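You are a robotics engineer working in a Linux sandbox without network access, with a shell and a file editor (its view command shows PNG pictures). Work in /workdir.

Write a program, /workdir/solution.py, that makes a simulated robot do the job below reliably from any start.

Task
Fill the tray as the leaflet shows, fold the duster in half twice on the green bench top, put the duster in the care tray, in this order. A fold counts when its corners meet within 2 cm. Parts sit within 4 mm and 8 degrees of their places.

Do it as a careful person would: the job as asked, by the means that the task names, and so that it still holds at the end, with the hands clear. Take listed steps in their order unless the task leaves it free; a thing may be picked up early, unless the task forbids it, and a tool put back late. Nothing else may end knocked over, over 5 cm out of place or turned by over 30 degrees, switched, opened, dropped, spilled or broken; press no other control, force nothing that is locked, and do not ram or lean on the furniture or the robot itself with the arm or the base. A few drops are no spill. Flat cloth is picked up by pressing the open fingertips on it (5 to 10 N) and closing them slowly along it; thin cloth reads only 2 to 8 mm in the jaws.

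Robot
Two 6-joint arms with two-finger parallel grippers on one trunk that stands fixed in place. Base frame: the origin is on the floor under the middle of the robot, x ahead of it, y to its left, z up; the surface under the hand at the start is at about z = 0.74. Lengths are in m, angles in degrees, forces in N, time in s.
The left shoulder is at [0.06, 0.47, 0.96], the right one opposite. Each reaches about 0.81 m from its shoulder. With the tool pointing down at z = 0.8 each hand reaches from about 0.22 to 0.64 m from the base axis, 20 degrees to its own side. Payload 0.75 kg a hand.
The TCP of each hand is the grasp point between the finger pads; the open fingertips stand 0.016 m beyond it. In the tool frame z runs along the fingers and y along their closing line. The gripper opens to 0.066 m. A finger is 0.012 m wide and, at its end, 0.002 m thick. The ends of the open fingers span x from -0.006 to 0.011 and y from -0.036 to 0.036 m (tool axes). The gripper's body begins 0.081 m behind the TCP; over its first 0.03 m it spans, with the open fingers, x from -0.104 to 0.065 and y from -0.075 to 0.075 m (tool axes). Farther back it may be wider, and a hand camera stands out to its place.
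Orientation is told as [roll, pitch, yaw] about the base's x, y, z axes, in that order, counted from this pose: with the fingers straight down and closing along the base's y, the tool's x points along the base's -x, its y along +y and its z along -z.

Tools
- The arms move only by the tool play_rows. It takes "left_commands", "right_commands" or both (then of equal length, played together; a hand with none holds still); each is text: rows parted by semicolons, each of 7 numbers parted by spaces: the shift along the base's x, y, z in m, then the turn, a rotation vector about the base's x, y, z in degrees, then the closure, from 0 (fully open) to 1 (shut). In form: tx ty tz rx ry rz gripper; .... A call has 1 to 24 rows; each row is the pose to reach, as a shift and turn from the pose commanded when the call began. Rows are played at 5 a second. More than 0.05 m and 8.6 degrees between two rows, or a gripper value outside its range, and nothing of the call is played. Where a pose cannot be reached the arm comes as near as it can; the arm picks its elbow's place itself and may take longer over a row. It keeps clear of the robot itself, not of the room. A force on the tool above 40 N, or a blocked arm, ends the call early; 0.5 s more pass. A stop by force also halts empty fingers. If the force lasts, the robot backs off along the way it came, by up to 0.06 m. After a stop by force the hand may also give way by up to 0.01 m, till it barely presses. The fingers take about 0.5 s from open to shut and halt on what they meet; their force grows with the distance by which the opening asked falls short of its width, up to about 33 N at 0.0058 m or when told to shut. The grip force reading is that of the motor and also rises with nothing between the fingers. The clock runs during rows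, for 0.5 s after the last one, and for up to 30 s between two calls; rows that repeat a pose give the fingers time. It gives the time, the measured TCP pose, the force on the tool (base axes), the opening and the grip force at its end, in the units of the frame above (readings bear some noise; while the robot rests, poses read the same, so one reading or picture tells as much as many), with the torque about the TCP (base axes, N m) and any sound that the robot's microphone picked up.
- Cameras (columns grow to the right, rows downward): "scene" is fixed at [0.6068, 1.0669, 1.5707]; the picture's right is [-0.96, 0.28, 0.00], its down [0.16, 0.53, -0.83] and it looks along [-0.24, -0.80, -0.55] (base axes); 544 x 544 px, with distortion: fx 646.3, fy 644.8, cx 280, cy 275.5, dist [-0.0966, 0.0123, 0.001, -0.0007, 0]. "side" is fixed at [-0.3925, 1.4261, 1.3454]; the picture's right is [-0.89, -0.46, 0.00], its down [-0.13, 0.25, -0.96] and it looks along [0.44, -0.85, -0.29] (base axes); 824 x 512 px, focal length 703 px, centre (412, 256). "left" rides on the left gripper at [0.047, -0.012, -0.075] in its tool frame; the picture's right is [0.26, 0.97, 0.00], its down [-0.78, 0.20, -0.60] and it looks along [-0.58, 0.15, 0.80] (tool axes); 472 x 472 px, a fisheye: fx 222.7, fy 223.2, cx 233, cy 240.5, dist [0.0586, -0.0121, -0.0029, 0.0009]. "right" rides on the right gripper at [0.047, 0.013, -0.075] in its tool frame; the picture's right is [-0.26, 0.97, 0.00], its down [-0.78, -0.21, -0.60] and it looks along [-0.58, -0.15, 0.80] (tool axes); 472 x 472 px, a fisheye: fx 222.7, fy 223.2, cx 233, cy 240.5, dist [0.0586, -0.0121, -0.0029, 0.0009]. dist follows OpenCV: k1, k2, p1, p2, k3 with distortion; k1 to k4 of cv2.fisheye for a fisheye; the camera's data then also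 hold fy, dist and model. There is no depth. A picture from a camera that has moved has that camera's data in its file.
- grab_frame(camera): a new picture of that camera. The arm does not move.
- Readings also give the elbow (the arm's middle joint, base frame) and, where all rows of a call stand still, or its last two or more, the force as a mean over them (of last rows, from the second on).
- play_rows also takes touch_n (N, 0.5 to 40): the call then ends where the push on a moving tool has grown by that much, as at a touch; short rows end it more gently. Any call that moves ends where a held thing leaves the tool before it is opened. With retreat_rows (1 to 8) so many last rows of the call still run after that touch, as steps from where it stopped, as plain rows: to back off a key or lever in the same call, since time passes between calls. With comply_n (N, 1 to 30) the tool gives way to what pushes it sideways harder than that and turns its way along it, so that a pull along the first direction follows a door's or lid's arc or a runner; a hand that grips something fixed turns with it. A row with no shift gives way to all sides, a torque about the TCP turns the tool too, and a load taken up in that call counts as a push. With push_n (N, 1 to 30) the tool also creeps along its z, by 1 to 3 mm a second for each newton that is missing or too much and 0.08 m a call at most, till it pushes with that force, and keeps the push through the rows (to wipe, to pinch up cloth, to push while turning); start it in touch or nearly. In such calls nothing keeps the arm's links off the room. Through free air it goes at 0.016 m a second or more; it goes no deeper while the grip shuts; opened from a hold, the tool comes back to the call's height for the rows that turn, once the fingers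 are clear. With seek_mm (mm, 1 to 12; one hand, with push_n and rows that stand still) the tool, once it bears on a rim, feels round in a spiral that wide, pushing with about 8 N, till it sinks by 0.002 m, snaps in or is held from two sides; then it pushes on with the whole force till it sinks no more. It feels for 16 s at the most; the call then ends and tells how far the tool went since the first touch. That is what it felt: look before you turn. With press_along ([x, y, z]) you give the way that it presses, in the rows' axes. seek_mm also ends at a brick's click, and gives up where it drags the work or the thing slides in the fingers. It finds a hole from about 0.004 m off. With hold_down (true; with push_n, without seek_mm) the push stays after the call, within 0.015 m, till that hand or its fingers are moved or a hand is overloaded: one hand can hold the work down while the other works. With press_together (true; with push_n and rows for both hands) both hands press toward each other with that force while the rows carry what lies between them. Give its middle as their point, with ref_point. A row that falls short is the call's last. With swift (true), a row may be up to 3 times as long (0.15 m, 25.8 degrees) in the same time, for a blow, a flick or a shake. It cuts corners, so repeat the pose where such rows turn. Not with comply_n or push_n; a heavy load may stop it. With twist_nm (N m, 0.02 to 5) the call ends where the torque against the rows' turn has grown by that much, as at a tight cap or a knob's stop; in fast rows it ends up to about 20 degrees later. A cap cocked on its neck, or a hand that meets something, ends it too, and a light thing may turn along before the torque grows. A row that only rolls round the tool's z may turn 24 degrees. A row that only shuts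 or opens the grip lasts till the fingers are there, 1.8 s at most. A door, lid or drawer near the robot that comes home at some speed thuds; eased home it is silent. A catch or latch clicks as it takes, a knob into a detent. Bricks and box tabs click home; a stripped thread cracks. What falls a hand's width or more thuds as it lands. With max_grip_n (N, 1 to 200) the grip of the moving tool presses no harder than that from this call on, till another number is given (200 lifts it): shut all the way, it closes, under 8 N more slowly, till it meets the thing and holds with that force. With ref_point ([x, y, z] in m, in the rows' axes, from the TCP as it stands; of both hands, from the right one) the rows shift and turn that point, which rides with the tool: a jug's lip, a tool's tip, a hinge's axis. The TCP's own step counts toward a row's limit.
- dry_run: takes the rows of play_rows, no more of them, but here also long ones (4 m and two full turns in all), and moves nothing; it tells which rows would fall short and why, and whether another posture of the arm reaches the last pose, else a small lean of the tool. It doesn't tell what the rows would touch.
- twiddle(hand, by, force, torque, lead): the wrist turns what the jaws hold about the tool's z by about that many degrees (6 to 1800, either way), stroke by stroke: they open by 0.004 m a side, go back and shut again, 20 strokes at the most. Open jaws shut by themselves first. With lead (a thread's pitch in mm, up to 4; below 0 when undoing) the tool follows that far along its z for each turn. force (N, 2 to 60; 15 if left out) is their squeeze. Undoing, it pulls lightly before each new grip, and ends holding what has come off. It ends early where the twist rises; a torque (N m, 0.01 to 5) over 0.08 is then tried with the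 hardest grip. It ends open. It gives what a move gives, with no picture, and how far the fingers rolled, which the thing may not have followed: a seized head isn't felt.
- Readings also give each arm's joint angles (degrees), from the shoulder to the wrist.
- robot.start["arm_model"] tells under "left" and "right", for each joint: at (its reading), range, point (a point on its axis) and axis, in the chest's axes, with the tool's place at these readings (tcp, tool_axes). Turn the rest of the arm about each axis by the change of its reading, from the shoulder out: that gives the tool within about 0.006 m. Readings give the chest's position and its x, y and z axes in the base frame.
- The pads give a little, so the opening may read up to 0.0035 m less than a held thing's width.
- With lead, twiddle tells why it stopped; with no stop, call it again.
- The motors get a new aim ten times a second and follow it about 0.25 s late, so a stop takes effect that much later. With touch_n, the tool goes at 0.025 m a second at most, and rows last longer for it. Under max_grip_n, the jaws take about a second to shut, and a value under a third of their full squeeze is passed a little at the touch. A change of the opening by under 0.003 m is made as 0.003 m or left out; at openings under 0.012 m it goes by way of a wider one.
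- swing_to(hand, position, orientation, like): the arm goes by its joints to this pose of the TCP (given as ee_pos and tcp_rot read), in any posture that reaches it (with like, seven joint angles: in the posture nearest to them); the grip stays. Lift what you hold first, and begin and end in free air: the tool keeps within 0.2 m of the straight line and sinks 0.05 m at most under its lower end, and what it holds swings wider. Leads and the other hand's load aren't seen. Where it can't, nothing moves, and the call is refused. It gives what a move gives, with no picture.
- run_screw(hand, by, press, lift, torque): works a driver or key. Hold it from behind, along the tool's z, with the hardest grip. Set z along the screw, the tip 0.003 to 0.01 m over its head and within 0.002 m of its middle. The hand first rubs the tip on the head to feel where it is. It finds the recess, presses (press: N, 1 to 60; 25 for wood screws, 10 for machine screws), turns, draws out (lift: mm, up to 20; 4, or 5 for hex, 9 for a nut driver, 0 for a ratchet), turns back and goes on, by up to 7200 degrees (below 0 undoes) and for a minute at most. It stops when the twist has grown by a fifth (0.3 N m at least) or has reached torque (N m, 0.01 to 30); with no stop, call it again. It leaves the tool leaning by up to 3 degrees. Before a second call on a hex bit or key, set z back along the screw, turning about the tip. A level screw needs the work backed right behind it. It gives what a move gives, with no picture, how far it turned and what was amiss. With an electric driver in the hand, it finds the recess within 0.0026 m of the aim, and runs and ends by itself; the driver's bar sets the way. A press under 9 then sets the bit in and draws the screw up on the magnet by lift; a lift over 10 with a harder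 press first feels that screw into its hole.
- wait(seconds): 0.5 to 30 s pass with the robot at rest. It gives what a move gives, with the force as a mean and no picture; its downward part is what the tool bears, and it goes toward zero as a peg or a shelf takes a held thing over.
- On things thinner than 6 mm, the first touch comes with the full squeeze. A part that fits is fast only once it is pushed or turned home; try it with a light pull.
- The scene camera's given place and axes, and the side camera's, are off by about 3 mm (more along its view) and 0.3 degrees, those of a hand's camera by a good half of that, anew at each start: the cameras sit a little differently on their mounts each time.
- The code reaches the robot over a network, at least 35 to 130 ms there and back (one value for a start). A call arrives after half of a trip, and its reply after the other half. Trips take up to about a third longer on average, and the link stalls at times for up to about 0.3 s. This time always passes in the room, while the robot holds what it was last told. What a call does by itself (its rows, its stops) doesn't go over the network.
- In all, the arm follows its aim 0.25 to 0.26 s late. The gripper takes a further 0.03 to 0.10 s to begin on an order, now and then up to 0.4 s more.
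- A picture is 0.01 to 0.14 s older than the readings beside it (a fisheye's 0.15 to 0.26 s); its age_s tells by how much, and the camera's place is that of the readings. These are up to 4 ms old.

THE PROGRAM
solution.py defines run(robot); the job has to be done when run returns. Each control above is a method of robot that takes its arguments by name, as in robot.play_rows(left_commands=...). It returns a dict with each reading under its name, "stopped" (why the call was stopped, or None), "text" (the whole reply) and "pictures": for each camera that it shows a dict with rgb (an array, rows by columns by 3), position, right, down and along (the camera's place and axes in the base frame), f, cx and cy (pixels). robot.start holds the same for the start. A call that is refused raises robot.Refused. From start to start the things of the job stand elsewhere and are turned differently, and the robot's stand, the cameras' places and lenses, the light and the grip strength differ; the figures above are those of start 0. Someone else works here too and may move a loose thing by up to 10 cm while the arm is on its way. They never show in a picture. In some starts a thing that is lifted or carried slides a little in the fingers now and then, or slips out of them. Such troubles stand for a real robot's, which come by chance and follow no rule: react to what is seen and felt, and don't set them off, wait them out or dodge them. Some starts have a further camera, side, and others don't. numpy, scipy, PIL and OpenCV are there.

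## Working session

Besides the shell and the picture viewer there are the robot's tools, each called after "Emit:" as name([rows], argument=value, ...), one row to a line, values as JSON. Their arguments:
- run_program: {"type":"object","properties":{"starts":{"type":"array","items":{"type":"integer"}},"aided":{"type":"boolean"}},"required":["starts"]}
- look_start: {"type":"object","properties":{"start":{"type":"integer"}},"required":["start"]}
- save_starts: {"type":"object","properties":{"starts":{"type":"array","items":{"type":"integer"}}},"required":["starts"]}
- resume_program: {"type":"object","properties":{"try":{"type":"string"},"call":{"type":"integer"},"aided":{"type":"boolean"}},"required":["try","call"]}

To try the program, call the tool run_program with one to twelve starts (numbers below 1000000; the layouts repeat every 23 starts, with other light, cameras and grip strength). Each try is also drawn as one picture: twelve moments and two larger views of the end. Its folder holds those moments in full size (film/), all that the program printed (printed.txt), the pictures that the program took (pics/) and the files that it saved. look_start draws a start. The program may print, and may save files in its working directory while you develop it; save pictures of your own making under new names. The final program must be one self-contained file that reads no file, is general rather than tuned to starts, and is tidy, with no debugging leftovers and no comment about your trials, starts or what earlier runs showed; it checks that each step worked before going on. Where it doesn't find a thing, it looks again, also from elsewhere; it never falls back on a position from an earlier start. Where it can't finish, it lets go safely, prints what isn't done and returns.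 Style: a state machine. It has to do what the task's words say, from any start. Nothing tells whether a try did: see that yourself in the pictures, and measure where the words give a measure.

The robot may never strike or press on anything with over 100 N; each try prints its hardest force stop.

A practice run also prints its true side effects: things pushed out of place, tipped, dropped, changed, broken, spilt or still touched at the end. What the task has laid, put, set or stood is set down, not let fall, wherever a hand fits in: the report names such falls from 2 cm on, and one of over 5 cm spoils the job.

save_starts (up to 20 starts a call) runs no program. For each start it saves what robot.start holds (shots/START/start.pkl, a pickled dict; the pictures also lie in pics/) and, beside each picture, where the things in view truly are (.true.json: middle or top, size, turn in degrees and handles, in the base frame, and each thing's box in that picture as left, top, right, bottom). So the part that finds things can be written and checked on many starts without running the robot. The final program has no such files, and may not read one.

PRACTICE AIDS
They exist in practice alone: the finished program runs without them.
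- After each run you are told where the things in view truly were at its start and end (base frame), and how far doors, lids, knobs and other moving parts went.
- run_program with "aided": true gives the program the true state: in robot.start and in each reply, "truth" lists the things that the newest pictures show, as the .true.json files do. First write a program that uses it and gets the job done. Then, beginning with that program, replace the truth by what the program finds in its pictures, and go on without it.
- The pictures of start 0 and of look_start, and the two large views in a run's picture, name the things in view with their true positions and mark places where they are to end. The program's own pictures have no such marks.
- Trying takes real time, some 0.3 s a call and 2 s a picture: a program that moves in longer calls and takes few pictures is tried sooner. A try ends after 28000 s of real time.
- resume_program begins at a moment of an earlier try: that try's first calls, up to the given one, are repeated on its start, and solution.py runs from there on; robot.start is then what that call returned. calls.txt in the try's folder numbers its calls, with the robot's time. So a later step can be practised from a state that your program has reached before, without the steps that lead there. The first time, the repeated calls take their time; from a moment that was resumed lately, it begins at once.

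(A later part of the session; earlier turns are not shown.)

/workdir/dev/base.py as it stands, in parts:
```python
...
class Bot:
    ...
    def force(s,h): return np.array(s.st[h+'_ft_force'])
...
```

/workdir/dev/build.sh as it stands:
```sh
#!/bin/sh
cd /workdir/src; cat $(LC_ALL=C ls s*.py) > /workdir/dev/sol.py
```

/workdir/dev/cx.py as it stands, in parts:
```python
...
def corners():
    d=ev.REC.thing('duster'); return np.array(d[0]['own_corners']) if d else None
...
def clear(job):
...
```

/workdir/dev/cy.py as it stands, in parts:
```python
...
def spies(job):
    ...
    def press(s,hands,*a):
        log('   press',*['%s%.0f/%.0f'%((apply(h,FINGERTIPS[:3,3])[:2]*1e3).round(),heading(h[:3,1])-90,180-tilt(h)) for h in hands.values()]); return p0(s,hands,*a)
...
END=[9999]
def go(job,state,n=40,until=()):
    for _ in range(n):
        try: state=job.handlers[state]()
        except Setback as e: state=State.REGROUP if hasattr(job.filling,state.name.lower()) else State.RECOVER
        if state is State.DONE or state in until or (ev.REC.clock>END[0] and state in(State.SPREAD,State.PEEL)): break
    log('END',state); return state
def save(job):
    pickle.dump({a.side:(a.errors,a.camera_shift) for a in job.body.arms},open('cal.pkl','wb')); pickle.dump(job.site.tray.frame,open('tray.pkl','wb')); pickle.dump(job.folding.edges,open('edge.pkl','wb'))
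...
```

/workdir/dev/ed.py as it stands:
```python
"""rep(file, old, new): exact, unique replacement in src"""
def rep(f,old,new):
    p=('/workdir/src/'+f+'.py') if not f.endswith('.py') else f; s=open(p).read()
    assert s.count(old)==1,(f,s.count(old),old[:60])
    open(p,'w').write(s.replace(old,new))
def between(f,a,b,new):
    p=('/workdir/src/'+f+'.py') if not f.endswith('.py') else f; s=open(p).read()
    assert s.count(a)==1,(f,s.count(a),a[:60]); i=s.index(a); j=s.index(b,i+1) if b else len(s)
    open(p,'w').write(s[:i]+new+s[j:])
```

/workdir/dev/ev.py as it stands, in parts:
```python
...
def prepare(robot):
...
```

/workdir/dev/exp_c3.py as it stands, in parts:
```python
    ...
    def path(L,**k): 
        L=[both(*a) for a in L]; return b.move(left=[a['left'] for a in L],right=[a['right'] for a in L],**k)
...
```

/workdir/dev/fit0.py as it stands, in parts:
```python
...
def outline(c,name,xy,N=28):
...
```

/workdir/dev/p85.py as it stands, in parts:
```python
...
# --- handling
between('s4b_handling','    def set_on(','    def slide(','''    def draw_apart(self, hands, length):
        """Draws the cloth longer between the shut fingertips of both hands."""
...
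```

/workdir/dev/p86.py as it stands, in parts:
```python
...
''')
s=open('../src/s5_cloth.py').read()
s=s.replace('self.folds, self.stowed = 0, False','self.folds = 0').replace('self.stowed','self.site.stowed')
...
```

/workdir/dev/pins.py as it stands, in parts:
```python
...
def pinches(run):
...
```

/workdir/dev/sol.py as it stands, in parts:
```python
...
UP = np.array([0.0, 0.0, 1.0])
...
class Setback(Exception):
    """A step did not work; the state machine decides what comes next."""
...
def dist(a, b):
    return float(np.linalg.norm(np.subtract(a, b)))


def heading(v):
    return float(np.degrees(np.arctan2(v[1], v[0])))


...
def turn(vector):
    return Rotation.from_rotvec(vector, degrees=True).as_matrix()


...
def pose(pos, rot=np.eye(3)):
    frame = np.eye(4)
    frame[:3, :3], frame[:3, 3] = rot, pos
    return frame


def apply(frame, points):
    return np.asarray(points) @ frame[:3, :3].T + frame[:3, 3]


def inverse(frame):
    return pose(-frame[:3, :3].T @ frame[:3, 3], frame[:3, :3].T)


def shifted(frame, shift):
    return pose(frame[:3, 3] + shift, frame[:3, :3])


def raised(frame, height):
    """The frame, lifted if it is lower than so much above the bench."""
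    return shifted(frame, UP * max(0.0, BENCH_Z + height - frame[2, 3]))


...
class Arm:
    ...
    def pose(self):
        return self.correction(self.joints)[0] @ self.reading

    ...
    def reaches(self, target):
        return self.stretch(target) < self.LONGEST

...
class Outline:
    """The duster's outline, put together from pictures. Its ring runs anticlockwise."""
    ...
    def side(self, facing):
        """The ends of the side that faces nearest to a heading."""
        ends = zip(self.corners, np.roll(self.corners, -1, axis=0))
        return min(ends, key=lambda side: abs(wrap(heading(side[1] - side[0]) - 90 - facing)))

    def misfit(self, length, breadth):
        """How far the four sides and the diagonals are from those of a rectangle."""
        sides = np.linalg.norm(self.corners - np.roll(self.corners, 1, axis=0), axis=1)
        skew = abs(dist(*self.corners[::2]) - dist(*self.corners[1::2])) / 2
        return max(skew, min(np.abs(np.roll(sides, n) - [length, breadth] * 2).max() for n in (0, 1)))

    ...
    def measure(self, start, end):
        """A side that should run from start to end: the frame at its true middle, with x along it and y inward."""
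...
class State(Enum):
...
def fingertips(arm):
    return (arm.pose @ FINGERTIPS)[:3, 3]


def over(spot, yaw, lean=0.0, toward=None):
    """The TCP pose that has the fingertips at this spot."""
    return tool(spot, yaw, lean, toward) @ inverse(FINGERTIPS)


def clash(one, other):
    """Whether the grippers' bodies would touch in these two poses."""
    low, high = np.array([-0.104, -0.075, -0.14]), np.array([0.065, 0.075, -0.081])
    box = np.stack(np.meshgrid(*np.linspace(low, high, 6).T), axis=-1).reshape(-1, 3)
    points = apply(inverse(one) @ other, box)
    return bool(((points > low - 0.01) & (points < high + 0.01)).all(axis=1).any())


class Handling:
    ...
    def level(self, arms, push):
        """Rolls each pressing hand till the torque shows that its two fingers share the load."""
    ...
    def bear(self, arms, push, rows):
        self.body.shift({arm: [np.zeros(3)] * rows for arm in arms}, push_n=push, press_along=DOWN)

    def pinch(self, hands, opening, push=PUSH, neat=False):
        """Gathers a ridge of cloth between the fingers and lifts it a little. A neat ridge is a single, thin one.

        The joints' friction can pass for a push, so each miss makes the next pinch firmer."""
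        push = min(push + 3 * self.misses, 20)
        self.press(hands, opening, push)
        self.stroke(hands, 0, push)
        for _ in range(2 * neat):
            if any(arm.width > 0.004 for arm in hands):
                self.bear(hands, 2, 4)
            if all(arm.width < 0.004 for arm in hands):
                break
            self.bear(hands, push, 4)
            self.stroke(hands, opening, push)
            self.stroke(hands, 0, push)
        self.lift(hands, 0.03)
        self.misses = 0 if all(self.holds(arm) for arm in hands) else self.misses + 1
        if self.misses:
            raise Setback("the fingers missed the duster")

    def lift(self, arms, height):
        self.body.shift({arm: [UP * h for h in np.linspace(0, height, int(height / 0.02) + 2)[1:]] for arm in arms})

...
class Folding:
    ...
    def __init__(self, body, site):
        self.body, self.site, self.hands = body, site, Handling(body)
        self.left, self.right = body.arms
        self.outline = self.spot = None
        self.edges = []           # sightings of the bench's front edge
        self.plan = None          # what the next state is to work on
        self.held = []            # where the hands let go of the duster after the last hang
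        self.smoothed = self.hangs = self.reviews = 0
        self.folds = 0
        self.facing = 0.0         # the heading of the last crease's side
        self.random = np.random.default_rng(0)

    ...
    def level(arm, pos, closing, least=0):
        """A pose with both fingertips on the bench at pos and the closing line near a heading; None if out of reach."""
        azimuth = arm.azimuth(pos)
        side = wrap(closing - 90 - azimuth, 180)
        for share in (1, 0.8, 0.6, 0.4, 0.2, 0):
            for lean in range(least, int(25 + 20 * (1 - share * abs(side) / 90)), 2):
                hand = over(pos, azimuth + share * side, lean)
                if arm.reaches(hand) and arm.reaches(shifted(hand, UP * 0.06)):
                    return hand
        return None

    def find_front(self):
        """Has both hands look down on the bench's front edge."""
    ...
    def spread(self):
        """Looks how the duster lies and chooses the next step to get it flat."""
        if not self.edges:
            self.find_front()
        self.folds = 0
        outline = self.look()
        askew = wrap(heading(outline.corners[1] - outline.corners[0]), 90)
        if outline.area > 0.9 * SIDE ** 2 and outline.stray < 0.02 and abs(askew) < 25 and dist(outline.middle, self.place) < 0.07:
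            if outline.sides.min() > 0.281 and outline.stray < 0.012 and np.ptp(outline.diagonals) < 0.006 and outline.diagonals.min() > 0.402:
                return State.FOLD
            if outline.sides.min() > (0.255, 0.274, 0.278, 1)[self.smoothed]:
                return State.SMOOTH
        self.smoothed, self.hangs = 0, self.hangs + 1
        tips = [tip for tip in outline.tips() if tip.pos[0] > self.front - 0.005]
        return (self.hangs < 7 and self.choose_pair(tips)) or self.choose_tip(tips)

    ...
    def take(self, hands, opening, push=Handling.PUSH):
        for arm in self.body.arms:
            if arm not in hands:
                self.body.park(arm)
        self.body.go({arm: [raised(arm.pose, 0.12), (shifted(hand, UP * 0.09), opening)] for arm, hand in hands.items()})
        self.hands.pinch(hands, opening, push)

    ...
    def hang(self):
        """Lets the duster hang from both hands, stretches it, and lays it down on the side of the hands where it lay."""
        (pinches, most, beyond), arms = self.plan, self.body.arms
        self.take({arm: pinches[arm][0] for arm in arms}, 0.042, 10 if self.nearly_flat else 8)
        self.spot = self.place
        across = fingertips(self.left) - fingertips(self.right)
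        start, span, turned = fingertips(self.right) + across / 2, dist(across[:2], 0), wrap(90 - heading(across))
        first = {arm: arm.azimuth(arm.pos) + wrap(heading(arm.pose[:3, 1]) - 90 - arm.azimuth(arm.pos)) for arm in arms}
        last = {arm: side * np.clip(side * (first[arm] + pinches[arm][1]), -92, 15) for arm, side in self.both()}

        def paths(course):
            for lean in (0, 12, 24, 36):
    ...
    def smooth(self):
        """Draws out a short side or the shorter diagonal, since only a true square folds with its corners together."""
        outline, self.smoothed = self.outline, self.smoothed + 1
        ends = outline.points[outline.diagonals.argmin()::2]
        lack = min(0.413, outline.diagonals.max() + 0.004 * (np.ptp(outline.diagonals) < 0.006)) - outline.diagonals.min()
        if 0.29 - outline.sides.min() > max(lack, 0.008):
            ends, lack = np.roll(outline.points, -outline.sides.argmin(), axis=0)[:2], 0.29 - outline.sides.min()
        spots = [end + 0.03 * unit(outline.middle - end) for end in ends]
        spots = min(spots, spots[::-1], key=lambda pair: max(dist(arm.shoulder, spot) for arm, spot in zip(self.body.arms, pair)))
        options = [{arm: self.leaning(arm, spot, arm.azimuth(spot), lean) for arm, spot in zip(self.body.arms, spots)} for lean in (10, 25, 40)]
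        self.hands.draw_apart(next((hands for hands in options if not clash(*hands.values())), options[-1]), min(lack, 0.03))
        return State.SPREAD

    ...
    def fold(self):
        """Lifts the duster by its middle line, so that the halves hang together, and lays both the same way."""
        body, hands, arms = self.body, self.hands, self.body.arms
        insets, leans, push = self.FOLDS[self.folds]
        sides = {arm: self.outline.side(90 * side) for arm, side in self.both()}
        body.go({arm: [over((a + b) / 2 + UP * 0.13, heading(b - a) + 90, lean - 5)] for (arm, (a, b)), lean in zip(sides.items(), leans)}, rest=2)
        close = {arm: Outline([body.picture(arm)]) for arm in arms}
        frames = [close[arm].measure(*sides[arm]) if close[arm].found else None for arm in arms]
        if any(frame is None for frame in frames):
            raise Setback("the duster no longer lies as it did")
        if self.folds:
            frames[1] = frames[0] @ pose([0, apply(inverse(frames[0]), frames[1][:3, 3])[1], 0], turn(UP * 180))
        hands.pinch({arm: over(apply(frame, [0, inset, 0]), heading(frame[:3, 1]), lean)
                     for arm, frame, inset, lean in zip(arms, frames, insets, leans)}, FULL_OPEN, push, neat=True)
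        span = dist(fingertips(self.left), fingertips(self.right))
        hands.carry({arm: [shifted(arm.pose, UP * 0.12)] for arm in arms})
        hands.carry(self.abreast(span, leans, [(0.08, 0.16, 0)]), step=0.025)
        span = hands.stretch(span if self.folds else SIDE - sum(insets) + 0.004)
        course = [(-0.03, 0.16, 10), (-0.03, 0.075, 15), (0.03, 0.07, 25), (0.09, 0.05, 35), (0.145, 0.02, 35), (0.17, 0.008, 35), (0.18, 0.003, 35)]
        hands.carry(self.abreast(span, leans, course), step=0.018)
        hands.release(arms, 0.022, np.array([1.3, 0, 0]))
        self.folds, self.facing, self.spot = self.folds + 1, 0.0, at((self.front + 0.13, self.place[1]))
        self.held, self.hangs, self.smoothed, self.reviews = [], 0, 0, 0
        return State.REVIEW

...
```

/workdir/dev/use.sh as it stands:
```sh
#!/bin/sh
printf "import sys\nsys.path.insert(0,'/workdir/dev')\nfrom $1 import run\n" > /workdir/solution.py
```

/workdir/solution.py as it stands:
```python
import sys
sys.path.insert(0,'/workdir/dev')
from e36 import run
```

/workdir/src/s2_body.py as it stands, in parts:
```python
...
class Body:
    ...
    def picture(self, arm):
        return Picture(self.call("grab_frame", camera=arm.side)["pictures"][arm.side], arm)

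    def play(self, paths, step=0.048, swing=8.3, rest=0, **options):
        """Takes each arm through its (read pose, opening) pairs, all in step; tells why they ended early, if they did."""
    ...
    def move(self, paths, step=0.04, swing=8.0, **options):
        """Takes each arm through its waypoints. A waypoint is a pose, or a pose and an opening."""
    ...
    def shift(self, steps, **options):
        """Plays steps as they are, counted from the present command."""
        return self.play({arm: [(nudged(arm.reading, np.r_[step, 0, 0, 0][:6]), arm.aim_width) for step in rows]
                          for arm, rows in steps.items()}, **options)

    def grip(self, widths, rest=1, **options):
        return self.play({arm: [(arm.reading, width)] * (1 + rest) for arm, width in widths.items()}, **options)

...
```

```bash
cd /workdir/dev; cat > p92.py <<'E'
from ed import *
rep('s4b_handling','''        for _ in range(2 * neat):
            if any(arm.width > 0.004 for arm in hands):
                self.bear(hands, 2, 4)
            if all(arm.width < 0.004 for arm in hands):
                break
            self.bear(hands, push, 4)
''','''        for _ in range(5 * neat):
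            if all(arm.width < 0.004 for arm in hands):
                break
''')
rep('s5_cloth','''                if arm.reaches(hand) and arm.reaches(shifted(hand, UP * 0.06)):
                    return hand''','''                x, y, _ = apply(hand, [0, 0, -0.2])
                if arm.reaches(hand) and arm.reaches(shifted(hand, UP * 0.06)) and (x > 0.19 or abs(y) > 0.3):
                    return hand''')
rep('s5_cloth','''        self.take({arm: pinches[arm][0] for arm in arms}, 0.042''','''        self.held = [pinches[arm][0][:3, 3] for arm in arms]
        self.take({arm: pinches[arm][0] for arm in arms}, 0.042''')
rep('s5_cloth','''            if outline.sides.min() > 0.281 and outline.stray < 0.012 and np.ptp(outline.diagonals) < 0.006 and outline.diagonals.min() > 0.402:
                return State.FOLD
''','''            flaws = [0.281 - outline.sides.min(), outline.stray - 0.012, np.ptp(outline.diagonals) - 0.006, 0.402 - outline.diagonals.min()]
            self.flats += 1
            if max(flaws) < min(self.flats - 1, 7) * 0.001:
                return State.FOLD
''')
rep('s5_cloth','''        self.smoothed = self.hangs = self.reviews = 0
''','''        self.smoothed = self.hangs = self.reviews = 0
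        self.flats = 0            # how often it has lain nearly square since the last fold; small flaws then pass
''')
rep('s5_cloth','''        self.held, self.hangs, self.smoothed, self.reviews = [], 0, 0, 0
''','''        self.held = []
        self.smoothed = self.hangs = self.reviews = self.flats = 0
''')
rep('s5_cloth','''lack = min(0.413, outline.diagonals.max()''','''lack = min(max(0.413, outline.diagonals.mean() + 0.002), outline.diagonals.max()''')
E
python p92.py; sh build.sh; cat harness.py; cat data.py | head -60
```

```text
import pickle, numpy as np, time, glob
class Rec:
    """wraps the robot, records all calls"""
    def __init__(s,robot):
        s._r=robot; s.start=robot.start; s.Refused=robot.Refused; s.truth=robot.start.get('truth'); s.f=open('calls.pkl','wb'); s.n=0; s.clock=robot.start.get('clock',0)
        pickle.dump(robot.start,s.f); s.hook=None
    def __getattr__(s,name):
        def f(**kw):
            r=getattr(s._r,name)(**kw); s.n+=1; s.last=r; s.clock=r.get('clock',s.clock)
            if r.get('truth') is not None: s.truth=r['truth']
            pickle.dump((name,kw,r),s.f); s.f.flush()
            if s.hook: s.hook(name,kw,r)
            return r
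        return f
    def thing(s,n): return [t for t in s.truth if t['name']==n]
def calls(run):
    f=open(glob.glob(f'/workdir/runs/{run}/calls.pkl')[0],'rb'); st=pickle.load(f); L=[]
    try:
        while True: L.append(pickle.load(f))
    except EOFError: pass
    return st,L
from sol import *
from harness import *
import base
NAME={'wax tin':TIN,'oil bottle':BOTTLE,'cork sanding block':CORK,'filler stick':STICK}
def pictures(run,theta=True,shift=False):
    st,L=base.load(run) if run.startswith('004') else calls(run)
    arms={h:Arm(h,st) for h in('left','right')}
    for h,a in arms.items():
        s=Picture(st['pictures'][h],a).camera_shift()
        if shift and s is not None: a.camera_shift=s
    if theta:
        th=pickle.load(open('/workdir/dev/theta.pkl','rb'))
        for h,a in arms.items(): a.errors=th.get((tuple(st['left_ee_pos']),h),a.errors)
    for i,(n,k,r) in enumerate(L):
        if 'left_ee_pos' in r:
            for a in arms.values(): a.read(r)
        if n=='grab_frame' and k['camera'] in arms:
            p=Picture(r['pictures'][k['camera']],arms[k['camera']]); p.truth=r.get('truth'); p.i=i; yield p
def true_parts(p):
    return [(NAME[t['name']],pose(np.array(t['centre'])-UP*NAME[t['name']].height/2)) for t in p.truth if t['name'] in NAME and t['tilt']<2]
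def true_tray(p):
    for t in p.truth:
        if t['name']=='care tray' and 'centre' in t and t['tilt']<1 and t['centre'][2]<0.757: return pose(at(t['centre']),turn(UP*(t['yaw']+90)))
def draw(p,fits,k=2,gamma=0.8):
    im=cv2.resize(np.uint8(255*(p.rgb/255)**gamma),None,fx=k,fy=k,interpolation=cv2.INTER_CUBIC)
    for f in fits:
        e=f.shape.edges(apply(inverse(f.frame),p.pos)).moved(f.frame); e=e.only(p.sees(e.points))
        if not len(e.points): continue
        t,n,ok=p.match(e,2,p.open); u=p.pixels(e.points); ok&=abs(((t-u)*n).sum(1))<1
        for x,o in zip(u,ok): cv2.circle(im,tuple(np.int32((x*k+(k-1)/2)*8)),5+k,(255,0,0) if o else (0,0,255),-1,cv2.LINE_AA,3)
    return im
def crop(p,f,S=300):
    c=apply(f.frame,UP*f.shape.height/2); u=p.pixels(c); h=int(max(f.shape.radius,f.shape.height/2)*1.35/dist(c,p.pos)*230); k=max(2,int(S/2/h))
    im=np.pad(draw(p,[f],k),((h*k,h*k),(h*k,h*k),(0,0))); x,y=np.clip(np.int32(u*k),0,471*k); im=cv2.resize(im[y:y+2*h*k,x:x+2*h*k],(S,S),interpolation=cv2.INTER_AREA)
    cv2.putText(im,f'{p.i} {f.share:.2f} {f.found}',(2,14),0,0.5,(255,0,255),2); return im
import json
def start_pics(n):
    st=pickle.load(open(f'/workdir/shots/{n}/start.pkl','rb'))
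    for h in('left','right'):
        a=Arm(h,st); s=Picture(st['pictures'][h],a).camera_shift()
        if s is not None: a.camera_shift=s
        p=Picture(st['pictures'][h],a); p.i=n; p.truth=json.load(open(f'/workdir/shots/{n}/pics/000_{h}.true.json'))['things']; yield p
```

```bash
cd /workdir/dev; cat > e37.py <<'E'
"""pinch trials on the strip"""
from cy import *
import json
N=int(os.path.basename(os.getcwd()).split('start')[1])
def run(robot):
    job=prepare(robot); spies(job); job.handlers[State.SURVEY](); clear(job); f=job.folding; b=job.body; f.find_front(); save(job); END[0]=950
    rnd=np.random.default_rng(N); H=f.hands; arms=b.arms; L,R=arms; out=open('trials.json','w')
    def stroke(opening,push,speed):
        for _ in range(3):
            count=min(22,int(max(abs(opening-a.width) for a in arms)/speed)+1)
            rows={a:[(a.reading,a.width+s*(opening-a.width)) for s in np.r_[np.arange(1,count+1)/count,1]] for a in arms}
            if not b.play(rows,push_n=push,press_along=DOWN): break
    def trial(T):
        leans=list(T['leans']); sides={a:f.outline.side(90*s) for a,s in f.both()}
        b.go({a:[(over((p+q)/2+UP*0.13,heading(q-p)+90,l-5),FULL_OPEN)] for (a,(p,q)),l in zip(sides.items(),(22,36))},rest=2)
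        pics={a:b.picture(a) for a in arms}; T['pre']=corners().tolist(); T['i_pre']=ev.REC.n
        both=Outline(list(pics.values()))
        if both.found and both.misfit(SIDE,SIDE/2)<0.03 and not len(both.unseen): f.outline=both; sides={a:both.side(90*s) for a,s in f.both()}
        frames=[Outline([pics[a]]).measure(*sides[a]) for a in arms]
        if any(x is None for x in frames): raise Setback('lost')
        frames[1]=frames[0]@pose([0,apply(inverse(frames[0]),frames[1][:3,3])[1],0],turn(UP*180))
        for _ in range(20):
            hands={a:over(apply(fr,[0,i,0]),heading(fr[:3,1]),l) for a,fr,i,l in zip(arms,frames,T['insets'],leans)}
            if not clash(*hands.values()): break
            leans[leans[0]>=44]+=2; leans[1]+=1
        T['used']=leans; T['frames']=[x.tolist() for x in frames]
        H.press(hands,T['open'],T['push']); T['tips0']=[fingertips(a).tolist() for a in arms]
        if T['first']:
            stroke(T['open']-0.012,T['push'],T['speed']); H.lift(arms,0.025); b.grip({a:T['open'] for a in arms})
            b.shift({a:[UP*(hands[a][2,3]-a.pos[2])*s for s in (0.5,0.8,1)] for a in arms}); H.level(arms,T['push'])
        stroke(0,T['push'],T['speed']); T['w1']=[a.width for a in arms]; T['tips1']=[fingertips(a).tolist() for a in arms]; T['force']=[a.force.tolist() for a in arms]
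        b.picture(R); T['shut']=corners().tolist(); T['i_shut']=ev.REC.n
        H.lift(arms,0.03); b.grip({a:0 for a in arms},rest=0); T['w2']=[a.width for a in arms]; T['tips2']=[fingertips(a).tolist() for a in arms]
        b.picture(R); T['lifted']=corners().tolist(); T['i_lifted']=ev.REC.n
        out.write(json.dumps(T)+'\n'); out.flush()
        b.shift({a:[UP*(hands[a][2,3]-a.pos[2])*s for s in (0.5,0.8,1)] for a in arms}); H.bear(arms,10,4); stroke(FULL_OPEN,10,0.008); H.lift(arms,0.05)
    count=0; state=State.SPREAD
    while ev.REC.clock<END[0] and count<22:
        state=go(job,state,60,[State.FOLD])
        if state is not State.FOLD: break
        if not f.folds:
            state=go(job,state,1); continue
        k=0
        while ev.REC.clock<END[0] and count<22:
            T=dict(k=k,insets=[float(rnd.choice([0.008,0.014,0.022,0.029])),float(rnd.choice([0.006,0.011,0.016,0.022,0.029]))],push=int(rnd.choice([7,12,18])),speed=float(rnd.choice([0.008,0.003])),
                   open=float(rnd.choice([0.066]*4+[0.061])),first=bool(rnd.random()<0.2),leans=[(22,36),(22,36),(40,20),(46,10)][rnd.integers(4)])
            log('TRIAL',T)
            try: trial(T)
            except (Setback,AttributeError) as e:
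                log('trial setback',e); b.grip({a:FULL_OPEN for a in arms}); b.move({a:[raised(a.pose,0.13)] for a in arms}); state=State.REVIEW; break
            count+=1; k+=1; state=State.REVIEW
            c=corners(); d=sorted(dist(c[i],c[j]) for i in range(4) for j in range(i))
            if k%6==0 or d[1]>0.03: break
    if state is State.REVIEW:
        END[0]=0; state=go(job,state,6,[State.STOW,State.PEEL,State.SPREAD])
        if f.folds==2:
            log('FORCED' if state is not State.STOW else 'ACCEPT'); state=go(job,State.STOW,4,[State.INSPECT,State.SPREAD,State.REVIEW])
    log('OVER',count)
E
sh use.sh e37; python -c "import e37" 2>&1 | tail -1
```

```text
IndexError: list index out of range
```

```bash
cd /workdir/dev; sed -i 's/count+=1; k+=1; state=State.REVIEW/count+=1; k+=1; state=State.REVIEW; f.reviews=1/' e37.py; cat ../solution.py
```

```text
import sys
sys.path.insert(0,'/workdir/dev')
from e37 import run
```

Emit:
run_program(starts=[36,37,38,39,40,41,42,43,44,45,46,47], aided=true)

```text
start 36: the program ran to its end; ended at 996 s after 559 calls; force stops 0; side effects: none; picture: runs/085_start36/film.png
truly, at the start (base frame, m): wax tin middle [0.318, 0.249, 0.755], turned -8.0 degrees; oil bottle middle [0.447, 0.267, 0.782], turned -110.0 degrees; cork sanding block middle [0.393, 0.355, 0.757], turned -79.0 degrees; filler stick middle [0.312, 0.167, 0.766], turned -40.0 degrees; filler stick middle [0.337, 0.315, 0.766], turned 32.0 degrees; duster middle [0.56, 0.233, 0.756], its own corners [[0.552, 0.359, 0.742], [0.55, 0.266, 0.741], [0.66, 0.135, 0.741], [0.498, 0.244, 0.741]], 27% lying open; green bench top top [0.608, -0.05, 0.74], turned -90.0 degrees; care tray top [0.391, -0.375, 0.744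], turned -90.0 degrees; care tray middle [0.428, -0.375, 0.755], turned -90.0 degrees
truly, at the end (base frame, m): wax tin middle [0.491, 0.742, 0.755], turned 30.0 degrees; oil bottle middle [0.297, 0.742, 0.782], turned -81.0 degrees; cork sanding block middle [0.442, 0.744, 0.757], turned -59.0 degrees; filler stick middle [0.399, 0.742, 0.766], turned 11.0 degrees; filler stick middle [0.35, 0.742, 0.766], turned 62.0 degrees; duster middle [0.381, -0.009, 0.744], its own corners [[0.235, -0.1, 0.746], [0.269, 0.109, 0.741], [0.529, 0.113, 0.741], [0.509, -0.106, 0.741]], 80% lying open; green bench top top [0.608, -0.05, 0.74], turned -90.0 degrees; care tray top [0.391, -0.375, 0.744], turned -90.0 degrees; care tray middle [0.428, -0.375, 0.755], turned -90.0 degrees

start 37: the program ran to its end; ended at 1087 s after 598 calls; force stops 0; side effects: none; picture: runs/085_start37/film.png
truly, at the start (base frame, m): wax tin middle [0.331, 0.308, 0.755], turned -148.0 degrees; oil bottle middle [0.457, 0.38, 0.782], turned 13.0 degrees; cork sanding block middle [0.278, 0.077, 0.757], turned -145.0 degrees; filler stick middle [0.317, 0.181, 0.766], turned -156.0 degrees; filler stick middle [0.424, 0.265, 0.766], turned 46.0 degrees; duster middle [0.537, 0.177, 0.759], its own corners [[0.496, 0.287, 0.741], [0.536, 0.191, 0.741], [0.633, 0.1, 0.741], [0.482, 0.167, 0.767]], 20% lying open; green bench top top [0.608, -0.05, 0.74], turned -90.0 degrees; care tray top [0.391, -0.375, 0.744], turned -90.0 degrees; care tray middle [0.428, -0.375, 0.755], turned -90.0 degrees
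truly, at the end (base frame, m): wax tin middle [0.48, 0.747, 0.769], turned -107.0 degrees; oil bottle middle [0.296, 0.743, 0.782], turned 25.0 degrees; cork sanding block middle [0.435, 0.737, 0.757], turned -85.0 degrees; filler stick middle [0.393, 0.745, 0.766], turned -107.0 degrees; filler stick middle [0.343, 0.743, 0.766], turned 75.0 degrees; duster middle [0.403, -0.366, 0.748], its own corners [[0.371, -0.279, 0.746], [0.338, -0.3, 0.745], [0.36, -0.289, 0.749], [0.363, -0.276, 0.745]], 27% lying open; green bench top top [0.608, -0.05, 0.74], turned -90.0 degrees; care tray top [0.391, -0.375, 0.744], turned -90.0 degrees; care tray middle [0.428, -0.375, 0.755], turned -90.0 degrees; leaflet middle [0.792, -0.195, 0.873], turned -75.0 degrees

start 38: the program ran to its end; ended at 1138 s after 609 calls; force stops 1, the hardest at 40 N; side effects: none; picture: runs/085_start38/film.png
truly, at the start (base frame, m): wax tin middle [0.382, 0.268, 0.755], turned 147.0 degrees; oil bottle middle [0.506, 0.446, 0.782], turned -72.0 degrees; cork sanding block middle [0.289, 0.251, 0.757], turned -41.0 degrees; filler stick middle [0.4, -0.027, 0.766], turned -76.0 degrees; filler stick middle [0.305, 0.392, 0.766], turned -127.0 degrees; duster middle [0.49, 0.192, 0.756], its own corners [[0.481, 0.313, 0.741], [0.519, 0.204, 0.741], [0.578, 0.071, 0.741], [0.415, 0.213, 0.741]], 29% lying open; green bench top top [0.608, -0.05, 0.74], turned -90.0 degrees; care tray top [0.391, -0.375, 0.744], turned -90.0 degrees; care tray middle [0.428, -0.375, 0.755], turned -90.0 degrees
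truly, at the end (base frame, m): wax tin middle [0.498, 0.744, 0.755], turned -180.0 degrees; oil bottle middle [0.3, 0.744, 0.782], turned -69.0 degrees; cork sanding block middle [0.449, 0.743, 0.757], turned 3.0 degrees; filler stick middle [0.399, 0.742, 0.766], turned -21.0 degrees; filler stick middle [0.348, 0.747, 0.766], turned -109.0 degrees; duster middle [0.384, -0.009, 0.751], its own corners [[0.328, 0.127, 0.745], [0.425, 0.061, 0.741], [0.332, -0.077, 0.751], [0.385, 0.085, 0.746]], 31% lying open; green bench top top [0.608, -0.05, 0.74], turned -90.0 degrees; care tray top [0.391, -0.375, 0.744], turned -90.0 degrees; care tray middle [0.428, -0.375, 0.755], turned -90.0 degrees; leaflet middle [0.771, -0.192, 0.873], turned -108.0 degrees
truly, parts that move: sample box lid flap turns from 90 (shut) to 0 (open) degrees: 0 at the start, 0 to 0 on the way, 0 at the end; sample box right lid wing turns from 90 (shut) to 0 (open) degrees: 0 at the start, 0 to 0 on the way, 0 at the end; sample box lid turns from 90 (shut) to 0 (open) degrees: 0 at the start, 0 to 0 on the way, 0 at the end; sample box left lid wing turns from 90 (shut) to 0 (open) degrees: 0 at the start, 0 to 0 on the way, 0 at the end

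start 39: the program ran to its end; ended at 1011 s after 529 calls; force stops 2, the hardest at 40 N; side effects: care wax on the floor; care oil on the floor; care block on the floor; picture: runs/085_start39/film.png
truly, at the start (base frame, m): wax tin middle [0.475, 0.373, 0.755], turned 98.0 degrees; oil bottle middle [0.3, 0.422, 0.782], turned 46.0 degrees; cork sanding block middle [0.464, 0.051, 0.757], turned 84.0 degrees; filler stick middle [0.329, 0.297, 0.766], turned -160.0 degrees; filler stick middle [0.374, 0.332, 0.766], turned -61.0 degrees; duster middle [0.634, 0.284, 0.757], its own corners [[0.609, 0.411, 0.741], [0.626, 0.295, 0.741], [0.717, 0.174, 0.741], [0.576, 0.278, 0.741]], 22% lying open; green bench top top [0.658, 0.0, 0.74], turned -90.0 degrees; care tray top [0.441, -0.325, 0.744], turned -90.0 degrees
truly, at the end (base frame, m): wax tin middle [0.5, 0.559, 0.015], turned -109.0 degrees; oil bottle middle [0.309, 0.311, 0.017], turned -169.0 degrees; cork sanding block middle [0.53, 1.219, 0.017], turned -139.0 degrees; filler stick middle [0.36, 0.278, 0.748], turned -125.0 degrees; filler stick middle [0.641, -0.077, 0.748], turned 120.0 degrees; duster middle [0.371, -0.034, 0.745], its own corners [[0.545, 0.009, 0.741], [0.386, -0.166, 0.743], [0.389, -0.096, 0.744], [0.293, 0.146, 0.744]], 63% lying open; green bench top top [0.658, 0.0, 0.74], turned -90.0 degrees; care tray top [0.441, -0.329, 0.744], turned -90.0 degrees; care tray middle [0.478, -0.329, 0.755], turned -90.0 degrees

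start 40: the program ran to its end; ended at 1160 s after 612 calls; force stops 0; side effects: care wax on the floor; care oil on the floor; picture: runs/085_start40/film.png
truly, at the start (base frame, m): wax tin middle [0.3, 0.263, 0.755], turned 52.0 degrees; oil bottle middle [0.4, 0.188, 0.782], turned 27.0 degrees; cork sanding block middle [0.419, 0.267, 0.757], turned 144.0 degrees; filler stick middle [0.294, 0.341, 0.766], turned 10.0 degrees; filler stick middle [0.334, 0.133, 0.766], turned 85.0 degrees; duster middle [0.565, 0.244, 0.756], its own corners [[0.507, 0.359, 0.745], [0.53, 0.246, 0.743], [0.667, 0.183, 0.741], [0.595, 0.274, 0.741]], 26% lying open; green bench top top [0.608, -0.05, 0.74], turned -90.0 degrees; care tray top [0.391, -0.375, 0.744], turned -90.0 degrees; care tray middle [0.428, -0.375, 0.755], turned -90.0 degrees
truly, at the end (base frame, m): wax tin middle [-1.427, -0.776, 0.026], turned -157.0 degrees; oil bottle middle [0.276, 0.595, 0.017], turned 107.0 degrees; cork sanding block middle [0.442, 0.742, 0.757], turned 172.0 degrees; filler stick middle [0.398, 0.74, 0.766], turned 38.0 degrees; filler stick middle [0.357, 0.746, 0.766], turned 136.0 degrees; duster middle [0.395, -0.021, 0.752], its own corners [[0.306, -0.134, 0.745], [0.394, 0.092, 0.742], [0.345, 0.018, 0.741], [0.39, 0.009, 0.744]], 27% lying open; green bench top top [0.608, -0.05, 0.74], turned -90.0 degrees; care tray top [0.391, -0.375, 0.744], turned -90.0 degrees; care tray middle [0.428, -0.375, 0.755], turned -90.0 degrees; leaflet middle [0.709, -0.261, 0.873], turned -90.0 degrees
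truly, parts that move: sample box lid flap turns from 90 (shut) to 0 (open) degrees: 0 at the start, 0 to 0 on the way, 0 at the end; sample box right lid wing turns from 90 (shut) to 0 (open) degrees: 0 at the start, 0 to 0 on the way, 0 at the end; sample box lid turns from 90 (shut) to 0 (open) degrees: 0 at the start, 0 to 0 on the way, 0 at the end; sample box left lid wing turns from 90 (shut) to 0 (open) degrees: 0 at the start, 0 to 0 on the way, 0 at the end

start 41: the program ran to its end; ended at 964 s after 538 calls; force stops 0; side effects: care wax on the floor; care oil on the floor; care block on the floor; care stick1 on the floor; care stick2 on the floor; picture: runs/085_start41/film.png
truly, at the start (base frame, m): wax tin middle [0.368, 0.408, 0.755], turned -96.0 degrees; oil bottle middle [0.346, 0.13, 0.782], turned -23.0 degrees; cork sanding block middle [0.338, 0.247, 0.757], turned 40.0 degrees; filler stick middle [0.299, 0.314, 0.766], turned 37.0 degrees; filler stick middle [0.279, 0.468, 0.766], turned 74.0 degrees; duster middle [0.536, 0.296, 0.758], its own corners [[0.494, 0.418, 0.744], [0.522, 0.317, 0.741], [0.634, 0.192, 0.741], [0.489, 0.293, 0.784]], 20% lying open; green bench top top [0.608, 0.05, 0.74], turned -90.0 degrees; care tray top [0.391, -0.275, 0.744], turned -90.0 degrees; care tray middle [0.428, -0.275, 0.755], turned -90.0 degrees
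truly, at the end (base frame, m): wax tin middle [0.497, 0.746, 0.015], turned -84.0 degrees; oil bottle middle [0.269, 0.796, 0.017], turned 29.0 degrees; cork sanding block middle [0.446, 0.724, 0.017], turned 79.0 degrees; filler stick middle [0.396, 0.698, 0.008], turned 0.0 degrees; filler stick middle [0.337, 0.709, 0.008], turned 173.0 degrees; duster middle [0.491, 0.064, 0.746], its own corners [[0.557, -0.091, 0.741], [0.402, 0.088, 0.741], [0.526, 0.254, 0.741], [0.454, 0.033, 0.741]], 49% lying open; green bench top top [0.608, 0.05, 0.74], turned -90.0 degrees; care tray top [0.391, -0.277, 0.744], turned -90.0 degrees; leaflet middle [0.747, -0.167, 0.873], turned -104.0 degrees; care tray middle [0.428, -0.277, 0.755], turned -90.0 degrees
truly, parts that move: sample box lid flap turns from 90 (shut) to 0 (open) degrees: 0 at the start, 0 to 0 on the way, 0 at the end

start 42: the program ran to its end; ended at 1105 s after 594 calls; force stops 4, the hardest at 40 N; side effects: none; picture: runs/085_start42/film.png
truly, at the start (base frame, m): wax tin middle [0.377, 0.281, 0.755], turned 140.0 degrees; oil bottle middle [0.313, 0.176, 0.782], turned -106.0 degrees; cork sanding block middle [0.297, 0.377, 0.757], turned -158.0 degrees; filler stick middle [0.29, 0.126, 0.766], turned 88.0 degrees; filler stick middle [0.381, 0.103, 0.766], turned -50.0 degrees; duster middle [0.551, 0.261, 0.76], its own corners [[0.532, 0.376, 0.741], [0.542, 0.276, 0.74], [0.655, 0.18, 0.741], [0.523, 0.307, 0.782]], 19% lying open; green bench top top [0.608, -0.05, 0.74], turned -90.0 degrees; care tray top [0.391, -0.375, 0.744], turned -90.0 degrees; care tray middle [0.428, -0.375, 0.755], turned -90.0 degrees
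truly, at the end (base frame, m): wax tin middle [0.492, 0.749, 0.755], turned 171.0 degrees; oil bottle middle [0.304, 0.745, 0.782], turned -68.0 degrees; cork sanding block middle [0.439, 0.743, 0.757], turned -139.0 degrees; filler stick middle [0.391, 0.752, 0.766], turned 144.0 degrees; filler stick middle [0.343, 0.428, 0.748], turned -122.0 degrees; duster middle [0.377, -0.009, 0.752], its own corners [[0.369, 0.112, 0.741], [0.441, 0.079, 0.748], [0.383, -0.026, 0.74], [0.365, -0.096, 0.741]], 33% lying open; green bench top top [0.608, -0.05, 0.74], turned -90.0 degrees; care tray top [0.391, -0.375, 0.744], turned -90.0 degrees; care tray middle [0.428, -0.375, 0.755], turned -90.0 degrees; leaflet middle [0.774, -0.188, 0.873], turned -78.0 degrees

start 43: the program ran to its end; ended at 989 s after 503 calls; force stops 0; side effects: care wax on the floor; care oil on the floor; care stick1 on the floor; care stick2 on the floor; picture: runs/085_start43/film.png
truly, at the start (base frame, m): wax tin middle [0.431, 0.477, 0.755], turned 38.0 degrees; oil bottle middle [0.43, 0.224, 0.782], turned 34.0 degrees; cork sanding block middle [0.569, 0.419, 0.757], turned -74.0 degrees; filler stick middle [0.41, 0.37, 0.766], turned -9.0 degrees; filler stick middle [0.309, 0.377, 0.766], turned -102.0 degrees; duster middle [0.589, 0.255, 0.759], its own corners [[0.56, 0.367, 0.741], [0.597, 0.27, 0.741], [0.678, 0.169, 0.741], [0.547, 0.278, 0.778]], 20% lying open; green bench top top [0.658, 0.0, 0.74], turned -90.0 degrees; care tray top [0.441, -0.325, 0.744], turned -90.0 degrees
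truly, at the end (base frame, m): wax tin middle [0.489, 0.833, 0.015], turned 38.0 degrees; oil bottle middle [0.299, 0.574, 0.017], turned 0.0 degrees; cork sanding block middle [0.661, 0.451, 0.757], turned -71.0 degrees; filler stick middle [0.415, 0.826, 0.008], turned -12.0 degrees; filler stick middle [0.35, 0.664, 0.008], turned 0.0 degrees; duster middle [0.491, -0.012, 0.747], its own corners [[0.607, 0.084, 0.742], [0.59, 0.09, 0.741], [0.352, 0.012, 0.743], [0.352, -0.013, 0.749]], 40% lying open; green bench top top [0.658, 0.0, 0.74], turned -90.0 degrees; care tray top [0.441, -0.325, 0.744], turned -90.0 degrees; care tray middle [0.478, -0.325, 0.755], turned -90.0 degrees; leaflet middle [0.804, -0.178, 0.873], turned -104.0 degrees

start 44: the program ran to its end; ended at 1096 s after 590 calls; force stops 0; side effects: none; picture: runs/085_start44/film.png
truly, at the start (base frame, m): wax tin middle [0.377, 0.329, 0.755], turned -18.0 degrees; oil bottle middle [0.306, 0.229, 0.782], turned 8.0 degrees; cork sanding block middle [0.41, 0.026, 0.757], turned 159.0 degrees; filler stick middle [0.411, 0.247, 0.766], turned 157.0 degrees; filler stick middle [0.379, 0.405, 0.766], turned 109.0 degrees; duster middle [0.576, 0.243, 0.757], its own corners [[0.524, 0.346, 0.741], [0.565, 0.245, 0.743], [0.688, 0.166, 0.741], [0.503, 0.217, 0.741]], 26% lying open; green bench top top [0.608, -0.05, 0.74], turned -90.0 degrees; care tray top [0.391, -0.375, 0.744], turned -90.0 degrees; care tray middle [0.428, -0.375, 0.755], turned -90.0 degrees
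truly, at the end (base frame, m): wax tin middle [0.493, 0.742, 0.768], turned 10.0 degrees; oil bottle middle [0.303, 0.742, 0.782], turned 48.0 degrees; cork sanding block middle [0.444, 0.741, 0.757], turned -147.0 degrees; filler stick middle [0.403, 0.745, 0.766], turned -169.0 degrees; filler stick middle [0.351, 0.742, 0.766], turned 120.0 degrees; duster middle [0.397, -0.017, 0.754], its own corners [[0.318, -0.127, 0.741], [0.425, 0.074, 0.749], [0.45, 0.076, 0.745], [0.302, 0.018, 0.741]], 29% lying open; green bench top top [0.608, -0.05, 0.74], turned -90.0 degrees; care tray top [0.391, -0.375, 0.744], turned -90.0 degrees; care tray middle [0.428, -0.375, 0.755], turned -90.0 degrees; leaflet middle [0.773, -0.195, 0.873], turned -77.0 degrees

start 45: the program ran to its end; ended at 996 s after 511 calls; force stops 0; side effects: care block on the floor; picture: runs/085_start45/film.png
truly, at the start (base frame, m): wax tin middle [0.436, 0.316, 0.755], turned 19.0 degrees; oil bottle middle [0.287, 0.065, 0.782], turned 8.0 degrees; cork sanding block middle [0.291, 0.247, 0.757], turned 170.0 degrees; filler stick middle [0.425, 0.478, 0.766], turned 30.0 degrees; filler stick middle [0.41, 0.041, 0.766], turned 141.0 degrees; duster middle [0.524, 0.214, 0.761], its own corners [[0.518, 0.328, 0.742], [0.524, 0.227, 0.74], [0.595, 0.097, 0.741], [0.488, 0.251, 0.766]], 20% lying open; green bench top top [0.608, -0.05, 0.74], turned -90.0 degrees; care tray top [0.391, -0.375, 0.744], turned -90.0 degrees; care tray middle [0.428, -0.375, 0.755], turned -90.0 degrees
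truly, at the end (base frame, m): wax tin middle [0.497, 0.738, 0.755], turned 43.0 degrees; oil bottle middle [0.31, 0.74, 0.782], turned 69.0 degrees; cork sanding block middle [0.058, 0.298, 0.022], turned 93.0 degrees; filler stick middle [0.425, 0.478, 0.766], turned 29.0 degrees; filler stick middle [0.363, 0.736, 0.766], turned -168.0 degrees; duster middle [0.426, 0.025, 0.743], its own corners [[0.538, -0.146, 0.741], [0.513, 0.117, 0.745], [0.323, 0.199, 0.745], [0.28, -0.075, 0.756]], 88% lying open; green bench top top [0.608, -0.05, 0.74], turned -90.0 degrees; care tray top [0.391, -0.375, 0.744], turned -90.0 degrees; care tray middle [0.428, -0.375, 0.755], turned -90.0 degrees; leaflet middle [0.771, -0.126, 0.873], turned -94.0 degrees

start 46: the program ran to its end; ended at 1137 s after 608 calls; force stops 2, the hardest at 48 N; side effects: care stick2 on the floor; picture: runs/085_start46/film.png
truly, at the start (base frame, m): wax tin middle [0.338, 0.373, 0.755], turned -179.0 degrees; oil bottle middle [0.436, 0.051, 0.782], turned -117.0 degrees; cork sanding block middle [0.385, 0.289, 0.757], turned -34.0 degrees; filler stick middle [0.326, 0.159, 0.766], turned 64.0 degrees; filler stick middle [0.399, 0.103, 0.766], turned 143.0 degrees; duster middle [0.587, 0.19, 0.762], its own corners [[0.561, 0.305, 0.745], [0.565, 0.2, 0.741], [0.689, 0.135, 0.741], [0.544, 0.22, 0.779]], 20% lying open; green bench top top [0.608, -0.05, 0.74], turned -90.0 degrees; care tray top [0.391, -0.375, 0.744], turned -90.0 degrees; care tray middle [0.428, -0.375, 0.755], turned -90.0 degrees
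truly, at the end (base frame, m): wax tin middle [0.493, 0.751, 0.755], turned -159.0 degrees; oil bottle middle [0.301, 0.742, 0.782], turned -57.0 degrees; cork sanding block middle [0.439, 0.747, 0.757], turned -11.0 degrees; filler stick middle [0.353, 0.27, 0.748], turned 174.0 degrees; filler stick middle [0.302, 1.677, 0.008], turned -59.0 degrees; duster middle [0.391, -0.037, 0.753], its own corners [[0.318, -0.104, 0.766], [0.329, -0.087, 0.741], [0.356, 0.094, 0.741], [0.369, 0.105, 0.741]], 29% lying open; green bench top top [0.608, -0.05, 0.74], turned -90.0 degrees; care tray top [0.391, -0.375, 0.744], turned -90.0 degrees; care tray middle [0.428, -0.375, 0.755], turned -90.0 degrees; leaflet middle [0.753, -0.193, 0.873], turned -91.0 degrees
truly, parts that move: sample box lid flap turns from 90 (shut) to 0 (open) degrees: 0 at the start, 0 to 0 on the way, 0 at the end; sample box right lid wing turns from 90 (shut) to 0 (open) degrees: 0 at the start, 0 to 0 on the way, 0 at the end; sample box lid turns from 90 (shut) to 0 (open) degrees: 0 at the start, 0 to 0 on the way, 0 at the end; sample box left lid wing turns from 90 (shut) to 0 (open) degrees: 0 at the start, 0 to 0 on the way, 0 at the end

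start 47: the program ran to its end; ended at 1193 s after 607 calls; force stops 0; side effects: care wax on the floor; care oil on the floor; care block on the floor; care stick1 on the floor; care stick2 on the floor; picture: runs/085_start47/film.png
truly, at the start (base frame, m): wax tin middle [0.414, 0.282, 0.755], turned -114.0 degrees; oil bottle middle [0.363, 0.443, 0.782], turned -55.0 degrees; cork sanding block middle [0.503, 0.485, 0.757], turned -30.0 degrees; filler stick middle [0.333, 0.108, 0.766], turned -157.0 degrees; filler stick middle [0.389, 0.151, 0.766], turned -7.0 degrees; duster middle [0.577, 0.214, 0.761], its own corners [[0.538, 0.324, 0.742], [0.554, 0.225, 0.741], [0.692, 0.144, 0.742], [0.52, 0.237, 0.756]], 20% lying open; green bench top top [0.658, 0.0, 0.74], turned -90.0 degrees; care tray top [0.441, -0.325, 0.744], turned -90.0 degrees
truly, at the end (base frame, m): wax tin middle [0.503, 0.728, 0.015], turned -97.0 degrees; oil bottle middle [0.295, 0.621, 0.017], turned 0.0 degrees; cork sanding block middle [0.435, 0.695, 0.022], turned -163.0 degrees; filler stick middle [0.588, 0.785, 0.008], turned 4.0 degrees; filler stick middle [0.337, 0.727, 0.008], turned -17.0 degrees; duster middle [0.423, -0.007, 0.758], its own corners [[0.389, 0.084, 0.741], [0.364, 0.082, 0.746], [0.374, -0.116, 0.743], [0.488, 0.033, 0.741]], 28% lying open; green bench top top [0.658, 0.0, 0.74], turned -90.0 degrees; care tray top [0.441, -0.326, 0.744], turned -90.0 degrees; care tray middle [0.478, -0.326, 0.755], turned -90.0 degrees; leaflet middle [0.822, -0.202, 0.873], turned -71.0 degrees
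```

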